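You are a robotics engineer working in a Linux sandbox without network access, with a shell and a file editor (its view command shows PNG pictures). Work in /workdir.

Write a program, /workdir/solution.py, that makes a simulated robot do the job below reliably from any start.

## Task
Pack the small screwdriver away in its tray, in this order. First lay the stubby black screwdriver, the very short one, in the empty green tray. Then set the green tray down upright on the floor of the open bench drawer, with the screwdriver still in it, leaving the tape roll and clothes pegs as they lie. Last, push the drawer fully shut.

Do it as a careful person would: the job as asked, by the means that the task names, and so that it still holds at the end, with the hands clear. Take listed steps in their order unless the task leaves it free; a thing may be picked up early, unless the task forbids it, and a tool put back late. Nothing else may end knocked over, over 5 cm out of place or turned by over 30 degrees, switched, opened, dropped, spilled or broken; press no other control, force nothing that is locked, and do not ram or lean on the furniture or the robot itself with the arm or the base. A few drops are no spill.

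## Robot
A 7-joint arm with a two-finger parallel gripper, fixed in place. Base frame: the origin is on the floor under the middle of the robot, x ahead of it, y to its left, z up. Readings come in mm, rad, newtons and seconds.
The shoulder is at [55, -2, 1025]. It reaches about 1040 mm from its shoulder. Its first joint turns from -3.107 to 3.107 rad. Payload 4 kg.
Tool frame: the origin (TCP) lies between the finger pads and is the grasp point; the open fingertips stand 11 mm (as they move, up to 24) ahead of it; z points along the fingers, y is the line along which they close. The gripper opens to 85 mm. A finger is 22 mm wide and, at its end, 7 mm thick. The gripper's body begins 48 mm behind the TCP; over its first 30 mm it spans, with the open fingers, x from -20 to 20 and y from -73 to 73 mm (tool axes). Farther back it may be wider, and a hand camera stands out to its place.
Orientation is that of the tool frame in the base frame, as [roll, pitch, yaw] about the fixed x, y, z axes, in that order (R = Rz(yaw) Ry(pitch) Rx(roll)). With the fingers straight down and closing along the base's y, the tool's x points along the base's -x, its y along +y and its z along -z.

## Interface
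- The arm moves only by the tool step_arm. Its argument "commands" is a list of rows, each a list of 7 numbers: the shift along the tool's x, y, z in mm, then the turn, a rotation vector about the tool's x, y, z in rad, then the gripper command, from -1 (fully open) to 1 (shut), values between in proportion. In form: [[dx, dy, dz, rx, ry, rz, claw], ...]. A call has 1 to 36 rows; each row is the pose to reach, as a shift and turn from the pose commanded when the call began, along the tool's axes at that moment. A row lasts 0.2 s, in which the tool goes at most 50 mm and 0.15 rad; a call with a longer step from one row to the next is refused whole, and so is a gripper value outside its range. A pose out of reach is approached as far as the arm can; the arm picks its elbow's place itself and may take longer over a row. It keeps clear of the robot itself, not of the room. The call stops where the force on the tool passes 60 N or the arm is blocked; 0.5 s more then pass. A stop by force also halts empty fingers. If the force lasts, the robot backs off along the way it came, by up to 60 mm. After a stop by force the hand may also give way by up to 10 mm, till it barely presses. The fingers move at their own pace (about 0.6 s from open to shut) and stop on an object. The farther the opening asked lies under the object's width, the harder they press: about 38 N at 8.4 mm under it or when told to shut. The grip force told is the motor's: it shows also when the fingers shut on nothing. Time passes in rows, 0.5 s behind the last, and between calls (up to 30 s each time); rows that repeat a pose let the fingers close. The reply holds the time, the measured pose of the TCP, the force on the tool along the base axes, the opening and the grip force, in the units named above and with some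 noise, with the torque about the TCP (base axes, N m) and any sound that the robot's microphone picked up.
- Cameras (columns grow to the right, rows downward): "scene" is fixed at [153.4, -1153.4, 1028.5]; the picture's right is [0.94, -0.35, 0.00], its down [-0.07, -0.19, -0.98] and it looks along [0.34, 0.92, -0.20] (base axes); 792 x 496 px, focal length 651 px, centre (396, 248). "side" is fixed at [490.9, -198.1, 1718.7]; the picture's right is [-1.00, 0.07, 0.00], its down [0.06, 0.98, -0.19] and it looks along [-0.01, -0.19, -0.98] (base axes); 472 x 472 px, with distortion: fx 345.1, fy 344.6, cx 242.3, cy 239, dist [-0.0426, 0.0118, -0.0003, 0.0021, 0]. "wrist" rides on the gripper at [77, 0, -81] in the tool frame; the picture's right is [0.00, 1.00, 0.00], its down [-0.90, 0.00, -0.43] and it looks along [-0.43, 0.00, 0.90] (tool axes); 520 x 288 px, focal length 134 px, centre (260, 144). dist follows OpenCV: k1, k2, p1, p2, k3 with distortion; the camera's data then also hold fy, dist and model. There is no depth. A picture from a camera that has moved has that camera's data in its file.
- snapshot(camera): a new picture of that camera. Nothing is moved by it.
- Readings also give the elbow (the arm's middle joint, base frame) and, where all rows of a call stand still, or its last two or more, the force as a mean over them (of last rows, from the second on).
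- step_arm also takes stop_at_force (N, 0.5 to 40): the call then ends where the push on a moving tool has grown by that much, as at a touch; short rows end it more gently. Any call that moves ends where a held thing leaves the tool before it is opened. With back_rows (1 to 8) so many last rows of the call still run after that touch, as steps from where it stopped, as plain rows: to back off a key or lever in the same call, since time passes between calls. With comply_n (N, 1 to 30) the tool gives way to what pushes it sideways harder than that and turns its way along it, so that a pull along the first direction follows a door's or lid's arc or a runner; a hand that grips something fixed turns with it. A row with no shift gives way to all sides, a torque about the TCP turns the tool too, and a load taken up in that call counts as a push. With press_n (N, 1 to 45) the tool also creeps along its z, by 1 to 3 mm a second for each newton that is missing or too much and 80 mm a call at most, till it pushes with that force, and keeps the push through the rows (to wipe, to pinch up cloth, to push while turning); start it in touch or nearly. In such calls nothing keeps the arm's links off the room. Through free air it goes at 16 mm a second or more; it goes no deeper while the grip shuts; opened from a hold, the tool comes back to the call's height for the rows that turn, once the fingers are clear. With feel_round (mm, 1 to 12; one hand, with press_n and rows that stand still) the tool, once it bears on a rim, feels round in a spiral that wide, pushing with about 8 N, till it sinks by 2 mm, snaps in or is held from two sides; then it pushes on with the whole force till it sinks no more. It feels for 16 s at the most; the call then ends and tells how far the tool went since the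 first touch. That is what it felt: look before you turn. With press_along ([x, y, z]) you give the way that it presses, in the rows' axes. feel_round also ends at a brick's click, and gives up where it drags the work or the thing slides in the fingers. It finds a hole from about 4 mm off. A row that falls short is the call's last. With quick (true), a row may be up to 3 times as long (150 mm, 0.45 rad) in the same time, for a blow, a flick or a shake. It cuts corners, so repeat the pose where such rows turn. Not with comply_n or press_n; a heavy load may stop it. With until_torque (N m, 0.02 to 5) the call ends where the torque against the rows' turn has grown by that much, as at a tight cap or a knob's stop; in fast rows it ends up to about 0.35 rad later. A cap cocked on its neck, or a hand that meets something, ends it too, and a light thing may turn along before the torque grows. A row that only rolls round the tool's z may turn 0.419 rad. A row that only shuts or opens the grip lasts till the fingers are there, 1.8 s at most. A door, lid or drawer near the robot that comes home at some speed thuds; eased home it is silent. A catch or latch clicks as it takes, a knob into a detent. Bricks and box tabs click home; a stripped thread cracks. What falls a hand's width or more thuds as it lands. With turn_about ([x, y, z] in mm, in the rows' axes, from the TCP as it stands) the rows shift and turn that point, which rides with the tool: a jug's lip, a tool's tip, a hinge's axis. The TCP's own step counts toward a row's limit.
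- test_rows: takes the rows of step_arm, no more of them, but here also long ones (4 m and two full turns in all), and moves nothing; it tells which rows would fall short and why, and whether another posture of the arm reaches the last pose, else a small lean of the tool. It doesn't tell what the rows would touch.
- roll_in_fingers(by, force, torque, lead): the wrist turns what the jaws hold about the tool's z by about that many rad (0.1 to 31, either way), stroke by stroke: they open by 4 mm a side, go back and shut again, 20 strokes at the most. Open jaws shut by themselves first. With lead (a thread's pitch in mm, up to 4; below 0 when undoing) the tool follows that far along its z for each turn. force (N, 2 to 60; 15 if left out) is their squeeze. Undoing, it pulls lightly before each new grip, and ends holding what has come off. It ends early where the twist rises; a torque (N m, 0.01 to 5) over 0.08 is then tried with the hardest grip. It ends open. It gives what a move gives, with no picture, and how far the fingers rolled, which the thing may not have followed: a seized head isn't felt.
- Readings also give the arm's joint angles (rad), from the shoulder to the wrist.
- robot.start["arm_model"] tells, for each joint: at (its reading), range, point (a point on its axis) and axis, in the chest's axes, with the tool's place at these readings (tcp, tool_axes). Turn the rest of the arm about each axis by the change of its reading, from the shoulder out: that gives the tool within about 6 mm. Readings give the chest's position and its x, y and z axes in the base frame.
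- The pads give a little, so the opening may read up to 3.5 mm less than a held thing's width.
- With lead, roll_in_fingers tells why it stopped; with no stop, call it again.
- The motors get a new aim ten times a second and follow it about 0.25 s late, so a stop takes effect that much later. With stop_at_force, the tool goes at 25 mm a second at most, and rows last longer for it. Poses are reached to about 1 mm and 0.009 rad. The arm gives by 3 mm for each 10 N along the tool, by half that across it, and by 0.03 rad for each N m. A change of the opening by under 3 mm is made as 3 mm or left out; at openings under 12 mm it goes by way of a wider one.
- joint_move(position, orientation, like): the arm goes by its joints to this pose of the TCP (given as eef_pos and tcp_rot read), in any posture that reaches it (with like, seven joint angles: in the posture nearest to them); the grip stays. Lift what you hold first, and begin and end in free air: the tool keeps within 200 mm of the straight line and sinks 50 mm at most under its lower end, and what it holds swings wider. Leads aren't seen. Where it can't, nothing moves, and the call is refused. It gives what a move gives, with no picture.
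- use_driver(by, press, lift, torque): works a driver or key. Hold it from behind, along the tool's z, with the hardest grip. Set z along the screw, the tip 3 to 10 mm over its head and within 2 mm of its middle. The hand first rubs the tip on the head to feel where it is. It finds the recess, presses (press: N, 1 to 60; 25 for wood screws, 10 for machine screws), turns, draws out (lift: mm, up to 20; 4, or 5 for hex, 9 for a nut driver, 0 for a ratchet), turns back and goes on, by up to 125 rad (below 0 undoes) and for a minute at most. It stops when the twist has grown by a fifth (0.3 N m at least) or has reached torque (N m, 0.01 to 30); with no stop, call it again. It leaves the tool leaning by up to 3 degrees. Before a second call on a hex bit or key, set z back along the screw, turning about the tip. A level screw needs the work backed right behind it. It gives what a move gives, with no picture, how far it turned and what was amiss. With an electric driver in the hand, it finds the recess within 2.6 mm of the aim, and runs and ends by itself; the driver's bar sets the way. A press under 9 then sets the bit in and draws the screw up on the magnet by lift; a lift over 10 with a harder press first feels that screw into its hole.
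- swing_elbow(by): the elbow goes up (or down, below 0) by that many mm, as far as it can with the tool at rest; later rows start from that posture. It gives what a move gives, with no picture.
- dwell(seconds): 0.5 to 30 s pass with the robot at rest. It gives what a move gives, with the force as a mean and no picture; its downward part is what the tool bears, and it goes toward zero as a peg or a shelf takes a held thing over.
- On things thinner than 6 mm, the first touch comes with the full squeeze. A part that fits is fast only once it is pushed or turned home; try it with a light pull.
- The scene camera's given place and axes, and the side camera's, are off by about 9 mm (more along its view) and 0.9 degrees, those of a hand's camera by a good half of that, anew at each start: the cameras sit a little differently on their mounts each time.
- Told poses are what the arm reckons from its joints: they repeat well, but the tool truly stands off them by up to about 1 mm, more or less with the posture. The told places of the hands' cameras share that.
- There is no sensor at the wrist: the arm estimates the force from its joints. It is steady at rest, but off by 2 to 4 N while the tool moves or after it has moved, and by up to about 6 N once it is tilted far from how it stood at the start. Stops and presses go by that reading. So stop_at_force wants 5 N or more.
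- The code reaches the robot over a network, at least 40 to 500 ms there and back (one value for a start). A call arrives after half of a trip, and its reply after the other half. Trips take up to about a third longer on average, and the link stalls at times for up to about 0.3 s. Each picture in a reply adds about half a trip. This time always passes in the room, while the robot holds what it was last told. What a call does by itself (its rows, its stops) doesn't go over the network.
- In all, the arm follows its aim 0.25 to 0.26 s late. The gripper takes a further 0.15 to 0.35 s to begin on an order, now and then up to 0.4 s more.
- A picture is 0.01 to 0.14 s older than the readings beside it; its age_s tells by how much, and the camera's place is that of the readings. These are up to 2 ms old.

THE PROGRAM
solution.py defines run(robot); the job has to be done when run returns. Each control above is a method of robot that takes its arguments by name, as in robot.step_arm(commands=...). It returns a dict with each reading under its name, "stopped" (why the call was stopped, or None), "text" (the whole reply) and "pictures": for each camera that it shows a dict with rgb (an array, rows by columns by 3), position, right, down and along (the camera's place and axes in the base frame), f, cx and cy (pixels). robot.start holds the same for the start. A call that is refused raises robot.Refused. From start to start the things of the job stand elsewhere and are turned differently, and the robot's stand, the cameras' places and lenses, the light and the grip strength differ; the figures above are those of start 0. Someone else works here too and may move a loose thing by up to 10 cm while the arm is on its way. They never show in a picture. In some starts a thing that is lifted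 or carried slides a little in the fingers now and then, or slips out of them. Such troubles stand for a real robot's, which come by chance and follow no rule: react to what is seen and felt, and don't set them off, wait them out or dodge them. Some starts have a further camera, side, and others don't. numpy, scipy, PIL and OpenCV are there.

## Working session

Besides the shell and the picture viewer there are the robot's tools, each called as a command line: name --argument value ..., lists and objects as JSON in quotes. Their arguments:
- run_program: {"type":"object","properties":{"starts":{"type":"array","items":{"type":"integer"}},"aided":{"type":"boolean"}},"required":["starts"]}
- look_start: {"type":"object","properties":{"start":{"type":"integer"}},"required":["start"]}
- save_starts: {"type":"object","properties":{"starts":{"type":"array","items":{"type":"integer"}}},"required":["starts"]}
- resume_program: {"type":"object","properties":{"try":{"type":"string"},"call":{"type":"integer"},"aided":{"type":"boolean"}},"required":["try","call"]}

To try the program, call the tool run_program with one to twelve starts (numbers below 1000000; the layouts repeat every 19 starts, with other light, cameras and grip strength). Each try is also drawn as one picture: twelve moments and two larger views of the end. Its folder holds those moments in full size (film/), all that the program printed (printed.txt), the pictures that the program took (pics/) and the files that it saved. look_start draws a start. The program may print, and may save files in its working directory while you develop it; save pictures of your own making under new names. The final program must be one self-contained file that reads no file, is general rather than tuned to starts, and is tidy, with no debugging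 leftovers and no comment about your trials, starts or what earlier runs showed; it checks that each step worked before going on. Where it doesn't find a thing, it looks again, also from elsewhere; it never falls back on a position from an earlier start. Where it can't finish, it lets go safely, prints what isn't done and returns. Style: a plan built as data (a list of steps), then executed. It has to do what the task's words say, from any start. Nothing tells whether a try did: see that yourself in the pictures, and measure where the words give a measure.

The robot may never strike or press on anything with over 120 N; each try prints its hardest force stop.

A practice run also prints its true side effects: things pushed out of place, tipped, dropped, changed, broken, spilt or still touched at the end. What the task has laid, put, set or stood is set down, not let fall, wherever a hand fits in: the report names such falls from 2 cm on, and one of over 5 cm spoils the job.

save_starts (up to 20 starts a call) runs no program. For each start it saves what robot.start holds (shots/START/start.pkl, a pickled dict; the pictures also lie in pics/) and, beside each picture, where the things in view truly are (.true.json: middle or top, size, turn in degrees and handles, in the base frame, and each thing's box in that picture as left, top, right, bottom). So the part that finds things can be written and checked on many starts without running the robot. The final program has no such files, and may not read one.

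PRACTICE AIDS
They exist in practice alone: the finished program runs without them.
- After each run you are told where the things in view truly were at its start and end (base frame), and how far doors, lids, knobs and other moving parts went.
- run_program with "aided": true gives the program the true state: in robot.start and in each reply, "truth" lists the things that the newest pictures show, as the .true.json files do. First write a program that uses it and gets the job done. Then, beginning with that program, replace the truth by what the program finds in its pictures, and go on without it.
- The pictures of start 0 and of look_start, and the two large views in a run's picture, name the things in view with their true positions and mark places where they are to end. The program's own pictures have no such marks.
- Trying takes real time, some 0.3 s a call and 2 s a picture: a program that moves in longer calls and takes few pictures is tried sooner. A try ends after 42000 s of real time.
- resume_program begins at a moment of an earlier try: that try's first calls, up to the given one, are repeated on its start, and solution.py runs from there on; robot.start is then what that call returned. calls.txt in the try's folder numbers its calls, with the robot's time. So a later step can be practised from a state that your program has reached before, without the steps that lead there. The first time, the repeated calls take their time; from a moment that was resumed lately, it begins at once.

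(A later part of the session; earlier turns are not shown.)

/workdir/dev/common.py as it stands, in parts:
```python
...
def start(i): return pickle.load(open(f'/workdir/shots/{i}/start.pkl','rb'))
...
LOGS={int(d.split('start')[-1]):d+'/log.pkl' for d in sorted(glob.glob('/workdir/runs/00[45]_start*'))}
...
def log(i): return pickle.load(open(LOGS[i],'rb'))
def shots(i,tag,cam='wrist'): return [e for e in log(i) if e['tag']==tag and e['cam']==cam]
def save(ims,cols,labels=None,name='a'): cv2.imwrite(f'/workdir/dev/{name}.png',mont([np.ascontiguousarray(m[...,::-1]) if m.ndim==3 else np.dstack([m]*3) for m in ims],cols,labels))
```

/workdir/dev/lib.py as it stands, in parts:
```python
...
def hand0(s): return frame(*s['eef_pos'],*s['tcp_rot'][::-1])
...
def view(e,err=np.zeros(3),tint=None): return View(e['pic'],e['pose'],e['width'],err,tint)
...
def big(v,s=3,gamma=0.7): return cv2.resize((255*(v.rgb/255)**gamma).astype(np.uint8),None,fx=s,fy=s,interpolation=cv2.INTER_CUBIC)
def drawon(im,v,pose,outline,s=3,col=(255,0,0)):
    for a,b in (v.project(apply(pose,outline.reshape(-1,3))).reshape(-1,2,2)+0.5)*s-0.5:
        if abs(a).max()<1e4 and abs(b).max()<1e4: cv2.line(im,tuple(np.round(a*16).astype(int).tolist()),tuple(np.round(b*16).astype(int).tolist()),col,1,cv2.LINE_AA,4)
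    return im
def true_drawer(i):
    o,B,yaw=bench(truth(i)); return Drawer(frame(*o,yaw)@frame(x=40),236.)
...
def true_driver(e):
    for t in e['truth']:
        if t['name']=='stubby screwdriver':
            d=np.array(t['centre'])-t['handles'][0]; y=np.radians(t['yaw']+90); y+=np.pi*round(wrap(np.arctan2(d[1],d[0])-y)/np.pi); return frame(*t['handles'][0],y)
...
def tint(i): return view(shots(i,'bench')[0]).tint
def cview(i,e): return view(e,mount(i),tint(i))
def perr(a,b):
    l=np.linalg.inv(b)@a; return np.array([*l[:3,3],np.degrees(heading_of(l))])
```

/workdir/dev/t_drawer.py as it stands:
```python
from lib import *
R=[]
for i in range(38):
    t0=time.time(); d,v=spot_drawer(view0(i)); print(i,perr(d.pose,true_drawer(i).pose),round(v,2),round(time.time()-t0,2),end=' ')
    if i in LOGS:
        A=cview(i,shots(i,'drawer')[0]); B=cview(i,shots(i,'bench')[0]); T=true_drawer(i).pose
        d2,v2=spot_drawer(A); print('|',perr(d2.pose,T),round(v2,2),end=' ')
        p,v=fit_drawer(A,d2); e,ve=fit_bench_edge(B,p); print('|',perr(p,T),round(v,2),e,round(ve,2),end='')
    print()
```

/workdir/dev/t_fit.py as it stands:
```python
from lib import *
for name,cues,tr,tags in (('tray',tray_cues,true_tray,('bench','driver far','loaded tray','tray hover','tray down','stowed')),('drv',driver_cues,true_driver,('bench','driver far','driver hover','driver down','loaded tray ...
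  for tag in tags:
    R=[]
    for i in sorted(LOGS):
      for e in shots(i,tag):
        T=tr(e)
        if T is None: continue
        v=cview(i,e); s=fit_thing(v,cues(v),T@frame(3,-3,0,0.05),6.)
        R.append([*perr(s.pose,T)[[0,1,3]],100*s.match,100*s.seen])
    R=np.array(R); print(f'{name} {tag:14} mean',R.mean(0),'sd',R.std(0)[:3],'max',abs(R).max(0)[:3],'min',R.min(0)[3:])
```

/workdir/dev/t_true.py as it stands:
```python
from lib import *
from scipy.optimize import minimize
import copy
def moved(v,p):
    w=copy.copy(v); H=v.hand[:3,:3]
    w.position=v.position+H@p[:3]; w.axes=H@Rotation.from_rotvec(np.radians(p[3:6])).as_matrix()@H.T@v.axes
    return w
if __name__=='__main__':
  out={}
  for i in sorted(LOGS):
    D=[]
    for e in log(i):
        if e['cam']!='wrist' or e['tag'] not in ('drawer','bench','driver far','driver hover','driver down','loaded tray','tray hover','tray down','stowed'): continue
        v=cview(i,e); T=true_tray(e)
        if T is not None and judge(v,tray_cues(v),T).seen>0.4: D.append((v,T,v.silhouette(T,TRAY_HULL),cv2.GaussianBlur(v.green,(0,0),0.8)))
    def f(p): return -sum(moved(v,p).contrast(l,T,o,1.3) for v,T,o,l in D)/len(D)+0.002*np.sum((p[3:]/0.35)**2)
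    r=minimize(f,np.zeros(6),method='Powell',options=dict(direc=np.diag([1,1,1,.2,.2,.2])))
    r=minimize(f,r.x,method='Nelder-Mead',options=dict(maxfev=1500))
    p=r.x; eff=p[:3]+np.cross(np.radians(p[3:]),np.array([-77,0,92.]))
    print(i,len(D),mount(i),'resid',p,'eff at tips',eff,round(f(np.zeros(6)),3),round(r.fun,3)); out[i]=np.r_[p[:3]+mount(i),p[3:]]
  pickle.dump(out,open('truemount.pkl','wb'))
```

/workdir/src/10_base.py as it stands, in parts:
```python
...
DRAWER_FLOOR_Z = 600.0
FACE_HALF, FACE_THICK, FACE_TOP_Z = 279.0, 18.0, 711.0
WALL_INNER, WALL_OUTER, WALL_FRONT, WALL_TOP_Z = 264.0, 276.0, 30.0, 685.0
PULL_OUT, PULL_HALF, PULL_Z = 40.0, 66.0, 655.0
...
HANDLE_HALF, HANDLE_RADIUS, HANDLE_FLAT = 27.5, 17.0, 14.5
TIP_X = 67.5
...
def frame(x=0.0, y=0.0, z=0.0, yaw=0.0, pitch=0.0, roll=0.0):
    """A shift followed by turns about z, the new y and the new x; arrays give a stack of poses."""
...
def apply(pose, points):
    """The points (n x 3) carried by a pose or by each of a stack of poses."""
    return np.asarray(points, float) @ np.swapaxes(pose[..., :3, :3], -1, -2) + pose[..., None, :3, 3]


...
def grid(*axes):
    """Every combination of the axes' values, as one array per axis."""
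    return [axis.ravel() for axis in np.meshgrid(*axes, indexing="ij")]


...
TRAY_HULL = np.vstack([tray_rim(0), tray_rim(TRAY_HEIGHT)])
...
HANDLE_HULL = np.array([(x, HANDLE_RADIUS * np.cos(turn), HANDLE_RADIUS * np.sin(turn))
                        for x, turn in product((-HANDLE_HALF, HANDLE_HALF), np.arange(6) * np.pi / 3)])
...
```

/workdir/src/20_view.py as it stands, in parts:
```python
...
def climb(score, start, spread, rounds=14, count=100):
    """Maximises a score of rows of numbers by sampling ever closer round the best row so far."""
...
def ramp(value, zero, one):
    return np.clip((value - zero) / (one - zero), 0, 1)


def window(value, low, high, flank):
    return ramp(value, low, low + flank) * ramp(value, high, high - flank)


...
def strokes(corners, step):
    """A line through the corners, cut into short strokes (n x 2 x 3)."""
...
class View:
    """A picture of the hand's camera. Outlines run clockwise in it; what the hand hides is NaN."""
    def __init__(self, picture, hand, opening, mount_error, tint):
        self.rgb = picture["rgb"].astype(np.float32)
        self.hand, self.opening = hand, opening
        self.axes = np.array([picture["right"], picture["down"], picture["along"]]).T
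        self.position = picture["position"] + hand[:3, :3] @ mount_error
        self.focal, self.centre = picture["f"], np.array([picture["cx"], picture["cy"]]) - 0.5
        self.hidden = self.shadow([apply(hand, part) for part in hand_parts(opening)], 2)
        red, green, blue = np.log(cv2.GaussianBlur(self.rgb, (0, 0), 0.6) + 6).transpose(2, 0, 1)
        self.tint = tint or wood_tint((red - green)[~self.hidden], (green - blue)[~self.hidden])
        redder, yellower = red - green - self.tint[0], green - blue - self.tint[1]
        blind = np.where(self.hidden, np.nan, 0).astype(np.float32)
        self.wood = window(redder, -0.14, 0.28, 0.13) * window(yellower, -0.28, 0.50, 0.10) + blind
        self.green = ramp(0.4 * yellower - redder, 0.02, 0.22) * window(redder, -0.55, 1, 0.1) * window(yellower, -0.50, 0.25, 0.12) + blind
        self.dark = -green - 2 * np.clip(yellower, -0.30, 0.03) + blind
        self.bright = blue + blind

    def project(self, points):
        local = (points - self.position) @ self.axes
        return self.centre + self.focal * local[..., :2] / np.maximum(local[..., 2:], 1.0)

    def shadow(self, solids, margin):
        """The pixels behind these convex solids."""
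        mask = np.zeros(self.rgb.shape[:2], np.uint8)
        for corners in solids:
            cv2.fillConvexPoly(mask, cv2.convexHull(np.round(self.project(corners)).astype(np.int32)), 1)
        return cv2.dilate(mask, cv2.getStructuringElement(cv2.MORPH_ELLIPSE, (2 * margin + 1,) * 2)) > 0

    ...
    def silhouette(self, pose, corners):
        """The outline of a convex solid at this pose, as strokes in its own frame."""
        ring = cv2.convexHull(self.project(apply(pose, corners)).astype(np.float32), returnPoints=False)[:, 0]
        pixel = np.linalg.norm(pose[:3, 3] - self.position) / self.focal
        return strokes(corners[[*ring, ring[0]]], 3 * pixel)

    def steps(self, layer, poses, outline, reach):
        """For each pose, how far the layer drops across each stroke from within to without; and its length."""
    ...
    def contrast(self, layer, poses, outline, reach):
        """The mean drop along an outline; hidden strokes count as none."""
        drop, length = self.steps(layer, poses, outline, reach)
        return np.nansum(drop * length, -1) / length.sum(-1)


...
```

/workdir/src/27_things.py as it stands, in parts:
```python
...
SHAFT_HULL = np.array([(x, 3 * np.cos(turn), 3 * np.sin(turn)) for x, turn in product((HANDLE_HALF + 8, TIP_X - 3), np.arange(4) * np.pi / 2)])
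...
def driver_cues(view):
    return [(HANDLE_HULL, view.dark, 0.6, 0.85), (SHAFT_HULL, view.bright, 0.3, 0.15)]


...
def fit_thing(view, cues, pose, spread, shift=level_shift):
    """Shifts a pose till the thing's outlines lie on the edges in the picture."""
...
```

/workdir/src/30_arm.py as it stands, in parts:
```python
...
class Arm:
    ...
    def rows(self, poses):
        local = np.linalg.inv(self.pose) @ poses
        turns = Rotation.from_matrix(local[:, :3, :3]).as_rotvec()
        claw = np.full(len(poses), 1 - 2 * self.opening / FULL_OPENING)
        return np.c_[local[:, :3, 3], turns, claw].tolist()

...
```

View /workdir/dev/a.png

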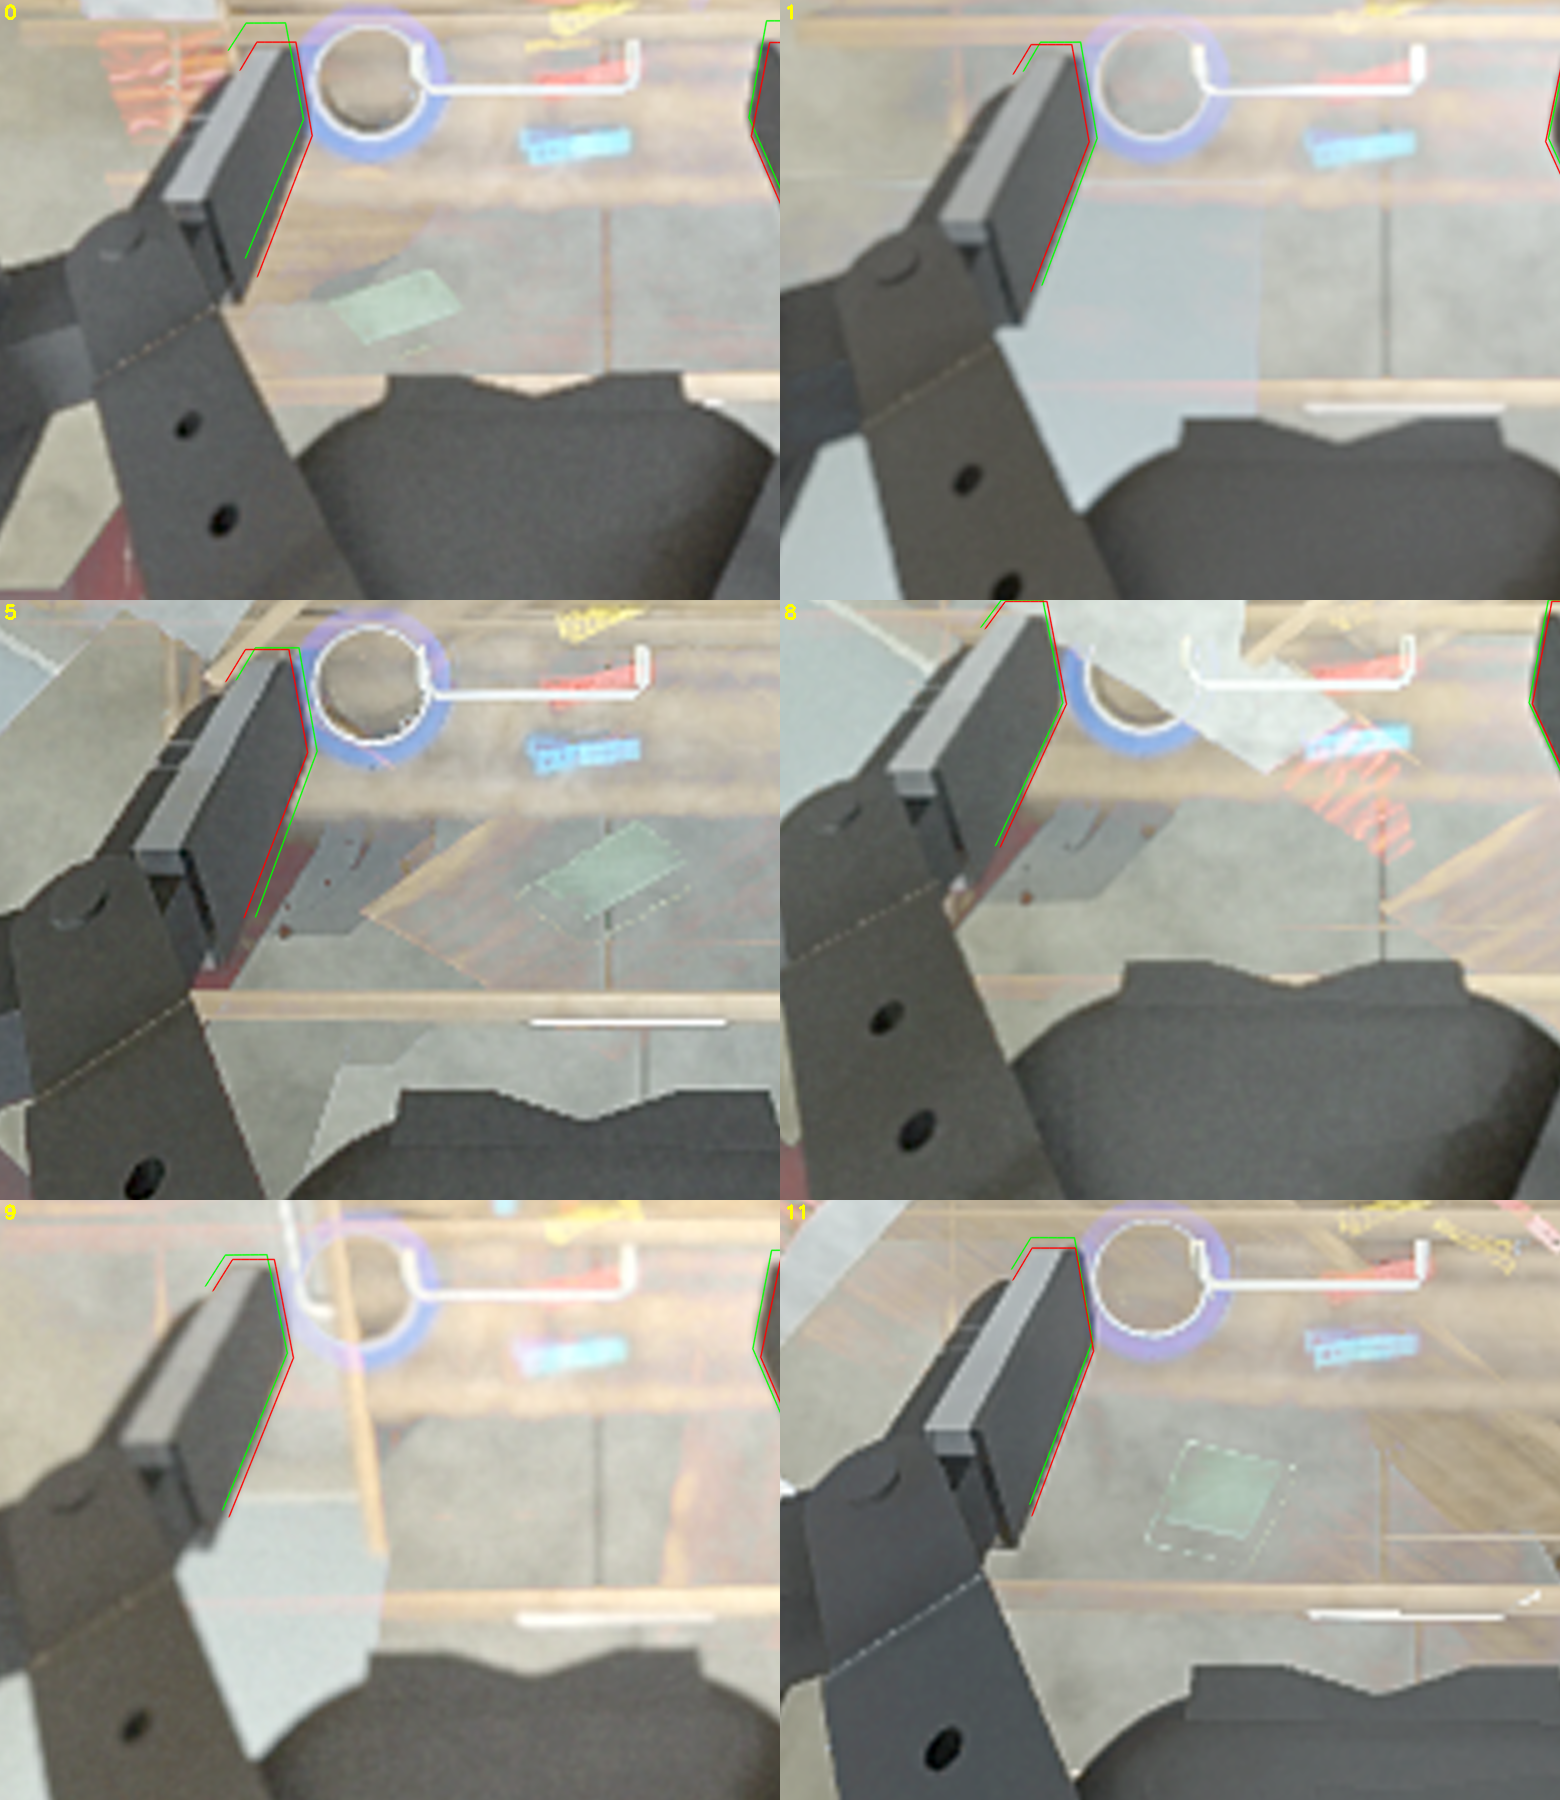

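```bash
cd /workdir/dev && cat > t_dims.py <<'E'
from lib import *
from t_true import moved
TM=pickle.load(open('truemount.pkl','rb'))
V=[]
for i in sorted(LOGS):
    if i==0: continue
    D=true_drawer(i).pose
    vs=[View(start(i)['pictures']['wrist'],hand0(start(i)),85,TM[i][:3],tint(i))]+[view(e,TM[i][:3],tint(i)) for e in log(i) if e['cam']=='wrist' and e['tag'] in ('drawer','bench','stowed','driver far','loaded tray','tray over drawer','tray hover','driver hover','tray low','push start')]
    for v in vs:
        v=moved(v,np.r_[0,0,0,TM[i][3:]]); c=apply(np.linalg.inv(D),[v.position])[0]; V.append((v,D,c))
def scan(name,make,A,B,cond):
    S=np.zeros((len(A),len(B)))
    a,b=grid(A,B)
    for v,D,c in V:
        if cond(c):
            o,poses=make(a,b)
            S+=v.contrast(v.wood,D@poses,o,1.2).reshape(S.shape)
    k=np.unravel_index(S.argmax(),S.shape); print(name,A[k[0]],B[k[1]],S.max(),'ridge',[(int(B[j]),int(A[S[:,j].argmax()]),round(S[:,j].max(),1)) for j in range(0,len(B),4)])
scan('face front x,z',lambda a,b:(strokes([(0,-270,0),(0,270,0)],8),frame(a,0,b)),np.arange(-10,11),np.arange(700,735),lambda c:c[0]>5)
scan('face left y,z',lambda a,b:(strokes([(2,0,0),(16,0,0)],3),frame(0,a,b)),np.arange(270,305),np.arange(700,735),lambda c:c[1]<270)
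scan('face right y,z',lambda a,b:(strokes([(16,0,0),(2,0,0)],3),frame(0,-a,b)),np.arange(270,305),np.arange(700,735),lambda c:c[1]>-270)
scan('wall left y,z',lambda a,b:(strokes([(45,0,0),(150,0,0)],3),frame(0,a,b)),np.arange(260,305),np.arange(670,720),lambda c:c[1]<270)
scan('wall right y,z',lambda a,b:(strokes([(150,0,0),(45,0,0)],3),frame(0,-a,b)),np.arange(260,305),np.arange(670,720),lambda c:c[1]>-270)
scan('bench x,z',lambda a,b:(strokes([(0,300,0),(0,550,0)],8),frame(a,0,b)),np.arange(225,250),np.arange(735,765),lambda c:c[0]>250)
E
python t_dims.py
```

```text
face front x,z 0 715 19.44633970958309 ridge [(700, -5, np.float64(12.1)), (704, -3, np.float64(13.2)), (708, -2, np.float64(14.8)), (712, -1, np.float64(17.8)), (716, 1, np.float64(19.4)), (720, 3, np.float64(16.1)), (724, 4, np.float64(13.3)), (728, 5, np.float64(11.7)), (732, 6, np.float64(10.2))]
face left y,z 287 712 16.52148513633317 ridge [(700, 295, np.float64(9.6)), (704, 293, np.float64(10.9)), (708, 290, np.float64(13.6)), (712, 287, np.float64(16.5)), (716, 284, np.float64(14.6)), (720, 279, np.float64(10.8)), (724, 278, np.float64(8.3)), (728, 275, np.float64(7.4)), (732, 271, np.float64(6.8))]
face right y,z 284 715 30.889583255949137 ridge [(700, 294, np.float64(19.5)), (704, 291, np.float64(22.7)), (708, 289, np.float64(24.7)), (712, 286, np.float64(28.2)), (716, 283, np.float64(29.8)), (720, 280, np.float64(23.2)), (724, 277, np.float64(18.6)), (728, 274, np.float64(14.6)), (732, 271, np.float64(12.5))]
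wall left y,z 286 684 21.952119267510934 ridge [(670, 291, np.float64(11.9)), (674, 290, np.float64(13.9)), (678, 289, np.float64(16.8)), (682, 287, np.float64(21.1)), (686, 284, np.float64(20.8)), (690, 280, np.float64(14.4)), (694, 273, np.float64(11.9)), (698, 273, np.float64(9.0)), (702, 271, np.float64(8.3)), (706, 269, np.float64(7.7)), (710, 266, np.float64(7.4)), (714, 263, np.float64(7.2)), (718, 261, np.float64(6.8))]
wall right y,z 280 688 52.32417143892043 ridge [(670, 292, np.float64(31.2)), (674, 289, np.float64(33.7)), (678, 287, np.float64(36.8)), (682, 284, np.float64(38.3)), (686, 282, np.float64(47.9)), (690, 278, np.float64(47.4)), (694, 276, np.float64(36.9)), (698, 273, np.float64(32.2)), (702, 270, np.float64(29.8)), (706, 267, np.float64(27.8)), (710, 264, np.float64(26.3)), (714, 262, np.float64(24.8)), (718, 260, np.float64(22.4))]
bench x,z 236 749 20.652855236377864 ridge [(735, 233, np.float64(14.5)), (739, 233, np.float64(15.8)), (743, 234, np.float64(18.5)), (747, 235, np.float64(20.5)), (751, 237, np.float64(19.7)), (755, 237, np.float64(16.7)), (759, 238, np.float64(15.1)), (763, 238, np.float64(14.1))]
```

```bash
cd /workdir && sed -i 's/FACE_HALF, FACE_THICK, FACE_TOP_Z = 279.0, 18.0, 711.0/FACE_HALF, FACE_THICK, FACE_TOP_Z = 285.0, 18.0, 715.0/; s/WALL_INNER, WALL_OUTER, WALL_FRONT, WALL_TOP_Z = 264.0, 276.0, 30.0, 685.0/WALL_INNER, WALL_OUTER, WALL_FRONT, WALL_TOP_Z = 268.0, 282.0, 30.0, 686.0/' src/10_base.py && python - <<'E'
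s=open('src/20_view.py').read()
s=s.replace("self.dark = -green - 2 * np.clip(yellower, -0.30, 0.03) + blind","self.dark = -green - 1.2 * ramp(yellower, -0.28, 0.0) - 0.7 * ramp(self.green, 0.45, 0.95)")
open('src/20_view.py','w').write(s)
s=open('src/27_things.py').read()
s=s.replace("view.dark, 0.6,","view.dark, 0.8,")
open('src/27_things.py','w').write(s)
E
cd dev && python t_drawer.py | grep '|' | cut -d'|' -f3; python t_fit.py | grep drv; python -c "
from lib import *
ims=[];lab=[]
for i in sorted(LOGS)[1:]:
  for tag in ('driver hover','driver down','loaded tray','tray hover'):
    e=shots(i,tag)[-1]; v=cview(i,e); T=true_driver(e)
    if T is None: ims.append(np.zeros((220,190,3),np.uint8)); lab.append(''); continue
    s=fit_thing(v,driver_cues(v),T@frame(3,-3,0,0.05),6.)
    im=big(v,2); 
    for h in (HANDLE_HULL,SHAFT_HULL): drawon(im,v,s.pose,v.silhouette(s.pose,h),2)
    c=v.project(T[:3,3])*2
    ims.append(cv2.getRectSubPix(im,(190,220),(c[0],c[1]-20))); er=perr(s.pose,T); lab.append(f'{i} {er[0]:.0f} {er[1]:.0f} {er[3]:.0f} m{s.match:.2f}')
save(ims,8,lab)
"
```

```text
 [1.7 0.3 0.  1. ] 0.48 236.0 0.54
 [ 2.2 -0.4  0.   0.4] 0.49 237.0 0.53
 [ 0.9  1.2  0.  -0.1] 0.56 235.0 0.71
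 [ 0.2 -0.3  0.  -0.2] 0.43 234.0 0.51
 [1.2 1.5 0.  0.3] 0.52 233.0 0.53
 [ 0.7 -2.8  0.   0.2] 0.56 236.0 0.65
 [ 0.2  3.9  0.  -0.3] 0.56 235.0 0.6
 [ 1.2 -7.   0.   0.6] 0.55 238.0 0.55
 [-0.3  2.5  0.   0.4] 0.52 235.0 0.58
 [1.9 5.1 0.  1. ] 0.48 238.0 0.47
 [ 0.4  5.7  0.  -0.3] 0.54 235.0 0.62
 [ 4.3 -0.3  0.  -0.2] 0.59 235.0 0.62
 [1.  1.7 0.  0.1] 0.5 238.0 0.48
 [ 0.5  5.6  0.  -0.3] 0.45 235.0 0.59
drv bench          mean [  0.3  -0.4  -0.   95.9 100. ] sd [1.4 2.  0.5] max [3.8 4.3 1. ] min [ 92.7 100. ]
drv driver far     mean [ -0.3   1.3  -2.5  79.4 100. ] sd [1.2 1.3 0.6] max [2.6 3.9 3.6] min [ 73. 100.]
drv driver hover   mean [ 0.1  1.1 -2.5 73.2 94.9] sd [1.5 1.3 0.8] max [4.1 3.1 3.6] min [59.  24.5]
drv driver down    mean [ -0.4   1.3  -2.9  59.6 100. ] sd [3.5 1.4 0.6] max [8.4 3.6 3.8] min [ 47.8 100. ]
drv loaded tray    mean [  0.5   1.1  -3.   65.4 100. ] sd [0.9 1.3 2.1] max [1.8 3.  6.3] min [ 54.9 100. ]
drv tray hover     mean [-0.  -2.2  1.  70.4 61.3] sd [6.4 3.2 3.4] max [19.6  6.9  9.4] min [ 8.7 27.9]
drv stowed         mean [ 0.2  0.9 -0.1 76.7 96.8] sd [2.2 1.6 2.4] max [3.8 3.1 4.5] min [65.9 67.3]
```

View /workdir/dev/a.png

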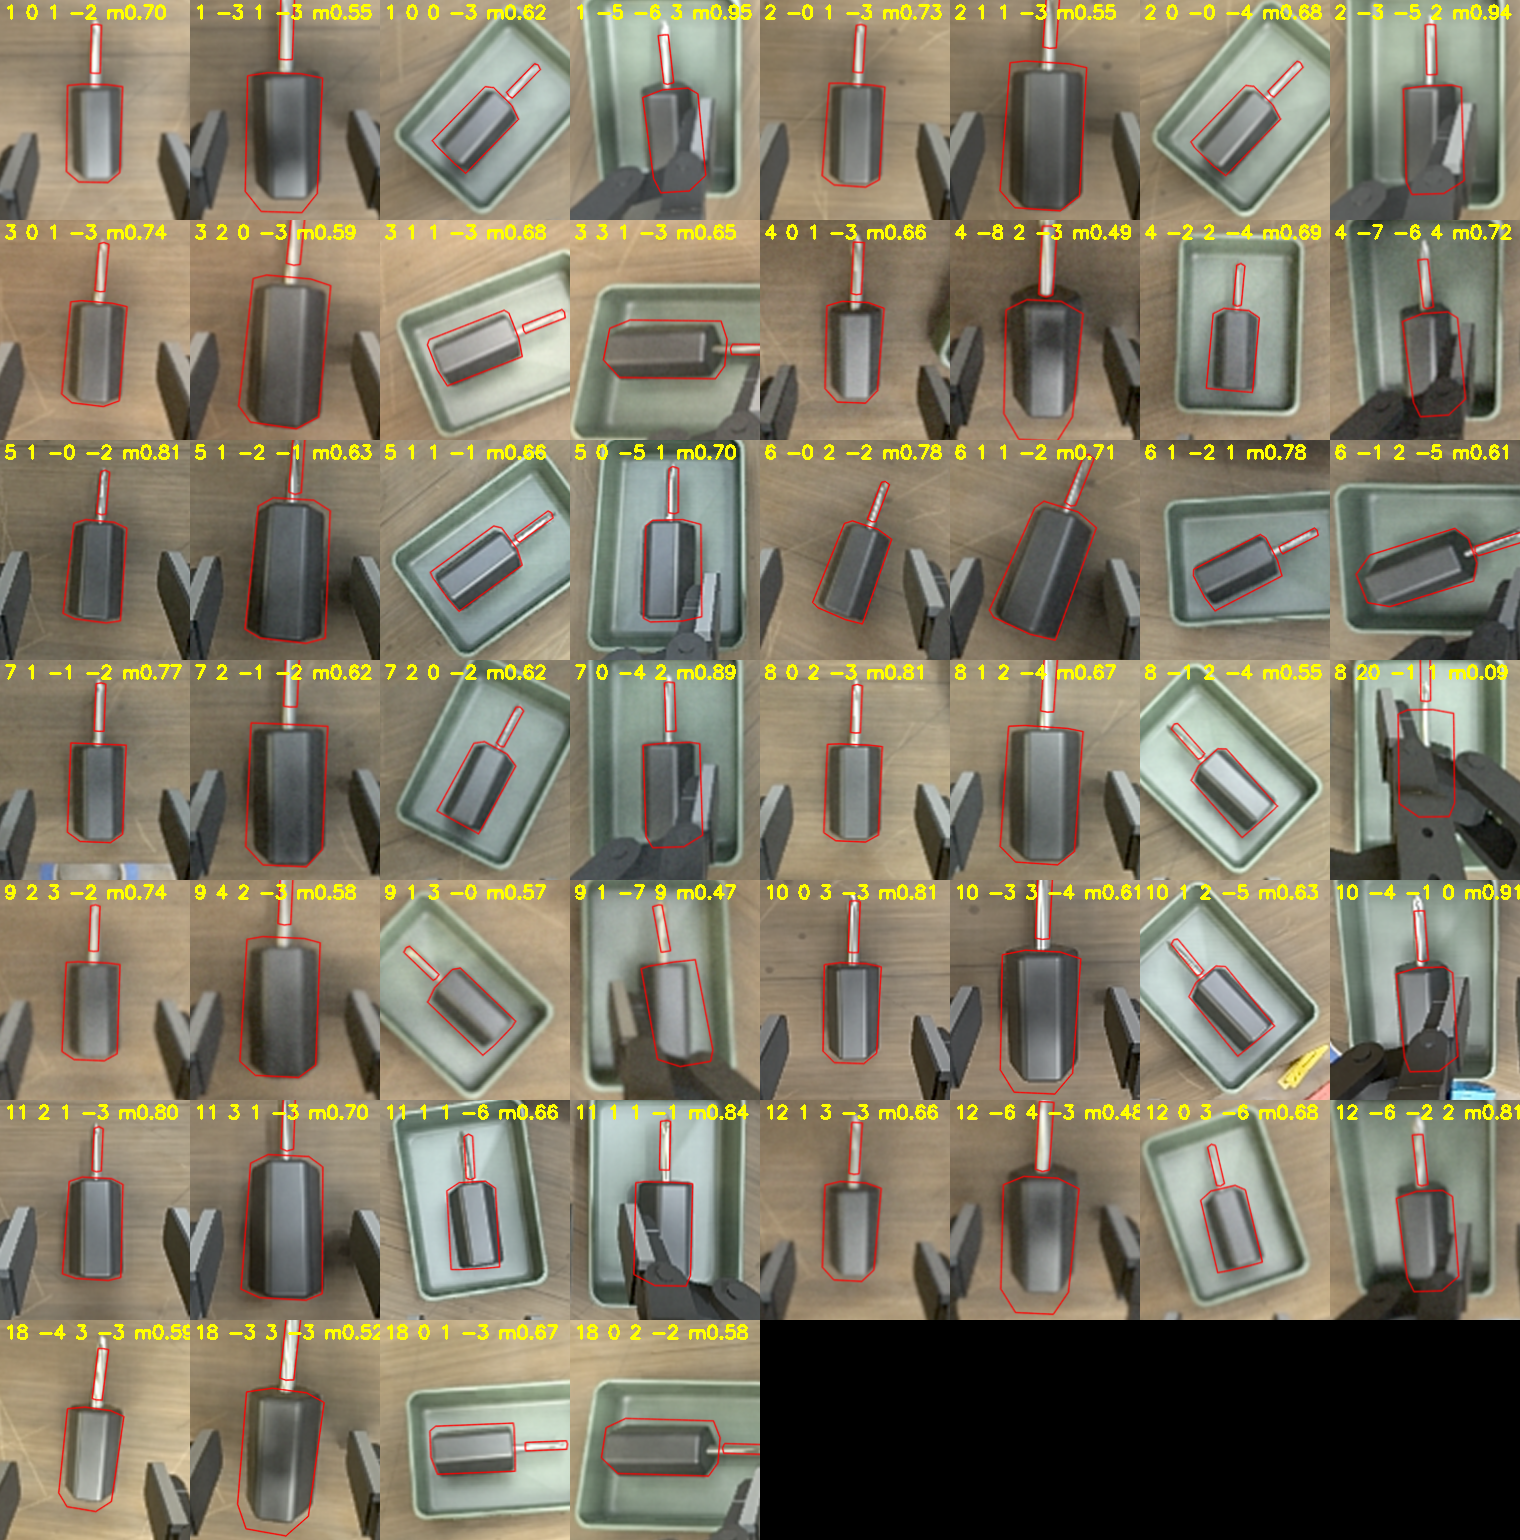

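```bash
cd /workdir/dev && cat > t_handle.py <<'E'
from lib import *
from scipy.optimize import minimize
V=[]
for i in sorted(LOGS)[1:]:
  for tag in ('driver far','driver hover','driver down','loaded tray'):
    e=shots(i,tag)[-1]; v=cview(i,e); T=true_driver(e); T[2,3]=764.5 if T[2,3]<766.5 else 767.5
    V.append((v,T))
def hull(p):
    return np.array([(x,r*np.cos(t),r*np.sin(t)) for (x,r),t in product(((-p[0],p[2]-p[4]),(-p[0]+p[3],p[2]),(p[1]-p[3],p[2]),(p[1],p[2]-p[4])),np.arange(6)*np.pi/3)])
p=np.array([26.5,26.5,16,1.5,1.5])
for it in range(2):
    H=hull(p); W=[(v,fit_thing(v,[(H,v.dark,.8,.85),(SHAFT_HULL,v.bright,.3,.15)],T,3.).pose,T) for v,T in V]
    R=np.array([perr(P,T) for v,P,T in W]); print(R.mean(0),R.std(0))
    f=lambda p:-np.mean([v.contrast(v.dark,P,v.silhouette(P,hull(p)),1.2) for v,P,T in W])
    r=minimize(f,p,method='Nelder-Mead',options=dict(maxfev=200,initial_simplex=p+np.vstack([np.zeros(5),-np.eye(5)]))); print(r.x,f(p),r.fun); p=r.x
E
time python t_handle.py
```

```text
[ 0.6  0.2  0.  -1.5] [1.2 1.  0.  1. ]
[26.8 27.  15.3  1.7  1.2] -0.6096745620630941 -0.6383852000172234
[ 0.5 -0.1  0.  -1.2] [1.2 1.1 0.  0.9]
[27.1 27.4 15.2  2.7  1.9] -0.644694413415145 -0.6500445735863114
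real	0m10.781s
user	0m10.634s
sys	0m0.332s
```

```bash
cd /workdir/dev && sed -i 's/np.arange(6)\*np.pi\/3/np.arange(12)*np.pi\/6/; s/p=np.array(\[26.5,26.5,16,1.5,1.5\])/p=np.array([27,27,15,2,2])/' t_handle.py && python t_handle.py
```

```text
[ 0.5 -0.2  0.  -1.1] [1.2 1.1 0.  0.9]
[27.3 27.4 15.1  3.2  2.9] -0.6378461989218243 -0.6426338073303188
[ 0.5 -0.2  0.  -1.2] [1.2 1.1 0.  1. ]
[27.2 27.5 15.1  3.2  2.9] -0.6439697420660704 -0.6447573343302291
```

```bash
cd /workdir && cat > src/27_things.py <<'E'


# ---------------------------------------------------------------- finding the tray and the screwdriver

Cue = namedtuple("Cue", "hull layer step weight")
Cue.__doc__ = "A convex part that stands out in a layer of the picture by about this step."

Kind = namedtuple("Kind", "name cues size rest")
Kind.__doc__ = "A thing to look for: its cues, its rough radius, and the height of its origin over its support."

Field = namedtuple("Field", "corner size")
Field.__doc__ = "A level rectangle that things may lie on: the pose of its corner and its lengths."

Sighting = namedtuple("Sighting", "pose match seen")
Sighting.__doc__ = "A pose, how well the visible outline fits the picture (0 to 1), and which share of it is visible."


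def turned(profile):
    """Points on a solid of revolution about x, from its profile of (x, radius)."""
    return np.array([(x, radius * np.cos(turn), radius * np.sin(turn)) for (x, radius), turn in product(profile, np.arange(12) * np.pi / 6)])


HANDLE_SHAPE = turned([(-HANDLE_HALF, 12), (3 - HANDLE_HALF, 15), (HANDLE_HALF - 3, 15), (HANDLE_HALF, 12)])
SHAFT_SHAPE = turned([(HANDLE_HALF + 8, 3), (TIP_X - 3, 3)])
TRAY = Kind("green tray", [Cue(TRAY_HULL, "green", 0.6, 1.0)], 45.0, 0.0)
DRIVER = Kind("screwdriver", [Cue(HANDLE_SHAPE, "dark", 0.8, 0.85), Cue(SHAFT_SHAPE, "bright", 0.3, 0.15)], 18.0, HANDLE_FLAT)


def level_shift(rows):
    """Slides and turns on a level support."""
    return frame(rows[..., 0], rows[..., 1], 0, rows[..., 2] / 50)


def scorer(view, kind, pose, reach):
    """Rates poses near this one by how the thing's outlines lie on the edges in the picture."""
    outlines = [view.silhouette(pose, cue.hull) for cue in kind.cues]
    return lambda poses: sum(cue.weight / cue.step * view.contrast(getattr(view, cue.layer), poses, outline, reach)
                             for cue, outline in zip(kind.cues, outlines))


def judge(view, kind, pose):
    match = seen = 0.0
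    for cue in kind.cues:
        drop, length = view.steps(getattr(view, cue.layer), pose, view.silhouette(pose, cue.hull), 2.0)
        visible = ~np.isnan(drop)
        match += cue.weight * np.sum(np.clip(drop[visible] / cue.step, -1, 1) * length[visible]) / (length[visible].sum() + 1)
        seen += cue.weight * length[visible].sum() / length.sum()
    return Sighting(pose, match, seen)


def fit_thing(view, kind, pose, spread, shift=level_shift):
    """Shifts a pose till it fits the picture best."""
    for reach, scale in ((max(spread / view.pixel_size(pose) / 2, 1.6), spread), (1.3, spread / 4)):
        score = scorer(view, kind, pose, reach)
        pose = pose @ shift(climb(lambda rows: score(pose @ shift(rows)), np.zeros(3), [scale] * 3, rounds=9, count=60)[0])
    return judge(view, kind, pose)


def blobs(view, kind, field, count):
    """Places in the field where the thing's layer stands out in a patch of about its size."""
    cell, origin = kind.size / 5, field.corner @ frame(z=HANDLE_FLAT)
    plan = view.plan(getattr(view, kind.cues[0].layer), origin, field.size, cell)
    known = (~np.isnan(plan)).astype(np.float32)
    near, far = (cv2.GaussianBlur(np.nan_to_num(plan), (0, 0), sigma) / (cv2.GaussianBlur(known, (0, 0), sigma) + 1e-6) for sigma in (3, 9))
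    excess = (near - far) * known
    peaks = np.argwhere((excess > 0.1) & (excess >= cv2.dilate(excess, np.ones((9, 9)))))
    peaks = peaks[np.argsort(-excess[tuple(peaks.T)])[:count]]
    return [field.corner @ frame(*cell * peak, kind.rest) for peak in peaks]


def search(view, kind, field):
    """Sightings of the thing lying in the field, the most convincing first."""
    sightings = []
    slides = level_shift(np.column_stack(grid(*[np.linspace(-0.6, 0.6, 7) * kind.size] * 2, [0])))
    for place in blobs(view, kind, field, 4):
        reach = max(0.2 * kind.size / view.pixel_size(place), 1.6)
        trials = []
        for pose in place @ frame(yaw=np.radians(np.arange(0, 180, 12))):
            values = scorer(view, kind._replace(cues=kind.cues[:1]), pose, reach)(pose @ slides)
            trials.append((values.max(), pose @ slides[values.argmax()]))
        pose = max(trials, key=lambda trial: trial[0])[1]
        sightings += [fit_thing(view, kind, pose @ frame(yaw=turn), kind.size / 4) for turn in (0, np.pi)[:len(kind.cues)]]
    return sorted(sightings, key=lambda sighting: -sighting.match * sighting.seen ** 0.5)
E
python - <<'E'
s=open('src/20_view.py').read()
s=s.replace('''    def shadow(self''','''    def pixel_size(self, pose):
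        return np.linalg.norm(pose[:3, 3] - self.position) / self.focal

    def shadow(self''').replace('''        pixel = np.linalg.norm(pose[:3, 3] - self.position) / self.focal
        return strokes(corners[[*ring, ring[0]]], 3 * pixel)''','''        return strokes(corners[[*ring, ring[0]]], 3 * self.pixel_size(pose))''')
open('src/20_view.py','w').write(s)
E
cd dev && cat > t_search.py <<'E'
from lib import *
def fields(i):
    D=true_drawer(i).pose
    return Field(D@frame(206,-450,750),(650,1350)),Field(D@frame(30,-268,600),(266,536))
for kind,tr,tags in ((TRAY,true_tray,('drawer','bench','driver far','driver hover','loaded tray','tray hover','tray down','stowed')),(DRIVER,true_driver,('drawer','bench','driver far','driver hover','driver down','loaded tray','stowed'))):
  for tag in tags:
    R=[];F=[];t0=time.time();miss=[]
    for i in sorted(LOGS):
      for e in shots(i,tag):
        T=tr(e); v=cview(i,e); f=fields(i)[tag=='stowed']
        if kind is DRIVER and tag in('loaded tray','stowed'): f=Field(f.corner@frame(z=3),f.size)
        S=search(v,kind,f)
        good=[s for s in S if T is not None and np.linalg.norm(s.pose[:2,3]-T[:2,3])<12 and abs(np.sin(np.radians(perr(s.pose,T)[3])))<0.2]
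        bad=[s for s in S if not any(s is g for g in good)]
        if bad: F.append((round(bad[0].match*bad[0].seen**.5,2),i,round(bad[0].seen,2)))
        if T is None: continue
        if not good or S[0] is not good[0]: miss.append((i,round(judge(v,kind,T).seen,2))); continue
        er=perr(S[0].pose,T)
        if kind is TRAY: er[3]=(er[3]+90)%180-90
        R.append([*er[[0,1,3]],100*S[0].match,100*S[0].seen])
    R=np.array(R); print(f'{kind.name[:5]} {tag:13} n{len(R)} sd',R.std(0)[:3],'max',abs(R).max(0)[:3],'min',R.min(0)[3:],'miss',str(miss).replace('np.float64',''),'false',str(sorted(F)[::-1][:3]).replace('np.float64',''),round((time.time()-t0)/14,2))
E
python t_search.py
```

```text
green drawer        n10 sd [2.2 1.9 0.6] max [4. 6. 1.] min [90. 24.] miss [(6, (0.15)), (8, (0.35)), (9, (0.0)), (11, (0.17))] false [((0.47), 8, (0.37)), ((0.15), 11, (0.27)), ((0.08), 6, (0.33))] 0.21
green bench         n14 sd [1.9 2.5 0.6] max [4.  5.  1.2] min [ 93.4 100. ] miss [] false [((0.32), 5, (0.44)), ((0.29), 8, (0.42)), ((0.29), 4, (0.49))] 0.09
green driver far    n11 sd [3.2 2.4 0.9] max [6.8 6.  2.3] min [74.3 40.9] miss [(3, (1.0)), (5, (0.53)), (6, (0.49))] false [((0.67), 3, (1.0)), ((0.47), 6, (0.49)), ((0.44), 5, (0.48))] 0.07
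green driver hover  n15 sd [2.4 1.8 0.6] max [5.2 5.4 1.3] min [69.9 34.8] miss [(0, (0.39)), (0, (0.11)), (5, (0.0)), (6, (0.0)), (6, (0.0)), (18, (0.13))] false [((0.41), 10, (0.2)), ((0.41), 0, (0.38)), ((0.38), 10, (0.38))] 0.09
green loaded tray   n13 sd [1.2 1.2 0.5] max [2.1 1.9 1.2] min [96.9 98.9] miss [] false [((0.37), 11, (0.43)), ((0.3), 18, (0.33)), ((0.3), 10, (0.37))] 0.06
green tray hover    n13 sd [0.9 1.2 0.5] max [2.1 2.2 0.9] min [98.5 55.2] miss [] false [((0.45), 4, (0.49)), ((0.37), 7, (0.29)), ((0.34), 11, (0.29))] 0.09
green tray down     n13 sd [0.7 1.1 0.6] max [1.3 2.2 1.2] min [90.3 50.2] miss [] false [((0.54), 11, (0.66)), ((0.47), 8, (0.52)), ((0.38), 12, (0.3))] 0.08
green stowed        n13 sd [1.7 1.4 0.6] max [3.5 2.8 1.4] min [99.3 84.9] miss [] false [((0.26), 11, (1.0)), ((0.25), 3, (1.0)), ((0.24), 18, (1.0))] 0.03
screw drawer        n14 sd [2.2 2.  0.9] max [6.5 3.8 2.1] min [84.4 98.3] miss [] false [((0.49), 4, (1.0)), ((0.48), 5, (1.0)), ((0.47), 6, (1.0))] 0.13
screw bench         n14 sd [1.4 1.8 0.4] max [4.2 4.1 1.2] min [ 96.2 100. ] miss [] false [((0.5), 6, (1.0)), ((0.5), 4, (1.0)), ((0.5), 3, (1.0))] 0.13
screw driver far    n14 sd [1.  1.2 0.4] max [3.3 2.4 1.5] min [ 85. 100.] miss [] false [((0.54), 12, (0.64)), ((0.52), 8, (0.6)), ((0.51), 0, (0.6))] 0.15
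screw driver hover  n20 sd [0.9 0.9 0.8] max [2.  2.  2.4] min [71.8 73.3] miss [(7, (0.17))] false [((0.7), 6, (1.0)), ((0.69), 6, (1.0)), ((0.68), 18, (0.65))] 0.22
screw driver down   n14 sd [1.1 0.9 0.5] max [2.1 1.6 2.1] min [ 74.3 100. ] miss [] false [((0.44), 6, (0.55)), ((0.39), 4, (0.71)), ((0.32), 12, (1.0))] 0.16
screw loaded tray   n13 sd [ 1.3  1.2 47.8] max [  3.    2.9 178.4] min [ 63.4 100. ] miss [] false [((0.6), 12, (1.0)), ((0.51), 2, (0.91)), ((0.48), 5, (1.0))] 0.13
screw stowed        n13 sd [2.4 0.9 1. ] max [4.3 3.2 2. ] min [78.4 72. ] miss [] false [((0.61), 9, (1.0)), ((0.61), 4, (1.0)), ((0.6), 12, (1.0))] 0.12
```

```bash
cd /workdir && python - <<'E'
s=open('src/20_view.py').read()
s=s.replace("        self.bright = blue + blind\n","        self.plain = window(redder, -0.40, -0.03, 0.11) * ramp(yellower, -0.02, -0.15) * ramp(self.green, 0.95, 0.55)\n        self.bright = blue + blind\n")
open('src/20_view.py','w').write(s)
s=open('src/27_things.py').read()
s=s.replace('''DRIVER = Kind("screwdriver", [Cue(HANDLE_SHAPE, "dark", 0.8, 0.85), Cue(SHAFT_SHAPE, "bright", 0.3, 0.15)], 18.0, HANDLE_FLAT)''',
'''DRIVER = Kind("screwdriver", [Cue(HANDLE_SHAPE, "dark", 0.8, 0.45), Cue(HANDLE_SHAPE, "plain", 0.6, 0.35),
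                              Cue(SHAFT_SHAPE, "bright", 0.3, 0.1), Cue(SHAFT_SHAPE, "plain", 0.4, 0.1)], 18.0, HANDLE_FLAT)''')
s=s.replace('''        pose = max(trials, key=lambda trial: trial[0])[1]
        sightings += [fit_thing(view, kind, pose @ frame(yaw=turn), kind.size / 4) for turn in (0, np.pi)[:len(kind.cues)]]
''','''        for _, pose in sorted(trials, key=lambda trial: -trial[0])[:2]:
            sightings += [fit_thing(view, kind, pose @ frame(yaw=turn), kind.size / 4) for turn in (0, np.pi)]
''').replace("np.linspace(-0.6, 0.6, 7)","np.linspace(-0.9, 0.9, 10)").replace("reach = max(0.2 * kind.size","reach = max(0.25 * kind.size")
open('src/27_things.py','w').write(s)
E
cd dev; python t_search.py; python -c "
from lib import *
ims=[]
def g(l,a,b): return (255*ramp(np.nan_to_num(l,nan=a),a,b)).astype(np.uint8)
for i,tag in ((6,'driver hover'),(18,'driver hover'),(9,'loaded tray'),(12,'loaded tray'),(4,'stowed')):
    v=cview(i,shots(i,tag)[0])
    ims+=[v.rgb.astype(np.uint8),g(v.plain,0,1),g(v.dark,-6.5,-3.5)]
save(ims,3)
"
```

```text
green drawer        n11 sd [2.7 1.9 0.8] max [5.1 6.  1.3] min [91.9 14.7] miss [(7, (0.27)), (9, (0.0)), (11, (0.17))] false [((0.5), 7, (0.26)), ((0.29), 11, (0.09)), ((0.24), 6, (0.2))] 0.24
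green bench         n14 sd [1.9 2.5 0.6] max [4.1 5.  1.2] min [ 93.7 100. ] miss [] false [((0.32), 5, (0.44)), ((0.31), 8, (0.44)), ((0.29), 7, (0.42))] 0.24
green driver far    n13 sd [4.3 2.1 0.9] max [8.4 6.  2.2] min [68.1 40.9] miss [(18, (0.8))] false [((0.67), 18, (0.75)), ((0.57), 9, (0.39)), ((0.25), 8, (0.52))] 0.21
green driver hover  n15 sd [3.  1.8 1.1] max [8.4 5.3 3.8] min [69.7 34.8] miss [(0, (0.11)), (3, (0.62)), (5, (0.0)), (6, (0.0)), (6, (0.0)), (18, (0.13))] false [((0.64), 3, (0.51)), ((0.41), 10, (0.2)), ((0.41), 0, (0.38))] 0.26
green loaded tray   n13 sd [1.2 1.2 0.6] max [2.2 2.  1.3] min [97.  98.9] miss [] false [((0.37), 11, (0.43)), ((0.34), 7, (0.51)), ((0.32), 10, (0.33))] 0.16
green tray hover    n13 sd [1.  1.2 0.5] max [2.2 2.1 0.8] min [98.7 55.2] miss [] false [((0.45), 4, (0.49)), ((0.39), 12, (0.63)), ((0.37), 7, (0.29))] 0.25
green tray down     n13 sd [0.8 1.1 0.6] max [1.4 2.1 1.1] min [91.  50.2] miss [] false [((0.43), 12, (0.28)), ((0.35), 10, (0.34)), ((0.34), 2, (0.15))] 0.22
green stowed        n13 sd [1.6 1.5 0.7] max [3.5 2.8 1.4] min [99.3 84.9] miss [] false [((0.28), 11, (0.81)), ((0.25), 18, (0.92)), ((0.23), 3, (1.0))] 0.08
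screw drawer        n14 sd [2.4 2.  0.8] max [6.4 4.2 2.5] min [79.5 97.8] miss [] false [((0.27), 4, (1.0)), ((0.25), 12, (1.0)), ((0.24), 18, (1.0))] 0.37
screw bench         n14 sd [1.3 1.9 0.4] max [4.4 4.8 1.7] min [ 94.8 100. ] miss [] false [((0.48), 10, (0.94)), ((0.46), 18, (0.74)), ((0.44), 5, (0.67))] 0.39
screw driver far    n14 sd [1.1 1.4 0.5] max [3.6 2.5 1.6] min [ 74.5 100. ] miss [] false [((0.45), 0, (0.71)), ((0.42), 9, (0.69)), ((0.4), 12, (0.77))] 0.44
screw driver hover  n20 sd [1. 1. 1.] max [2.1 2.3 2.2] min [65.5 73. ] miss [(7, (0.2))] false [((0.59), 6, (1.0)), ((0.57), 18, (0.77)), ((0.48), 3, (0.84))] 0.65
screw driver down   n14 sd [1.  0.9 0.4] max [2.2 1.6 2. ] min [ 65.8 100. ] miss [] false [((0.44), 6, (0.54)), ((0.3), 4, (0.85)), ((0.28), 18, (0.74))] 0.49
screw loaded tray   n12 sd [3.4 1.8 1.9] max [9.9 4.1 4.2] min [ 45.1 100. ] miss [(11, (1.0))] false [((0.41), 11, (0.56)), ((0.41), 7, (0.55)), ((0.41), 6, (0.53))] 0.4
screw stowed        n12 sd [2.6 1.7 1.9] max [5.1 5.3 3.5] min [59.1 89.3] miss [(8, (0.77))] false [((0.52), 9, (1.0)), ((0.5), 1, (1.0)), ((0.49), 12, (1.0))] 0.35
```

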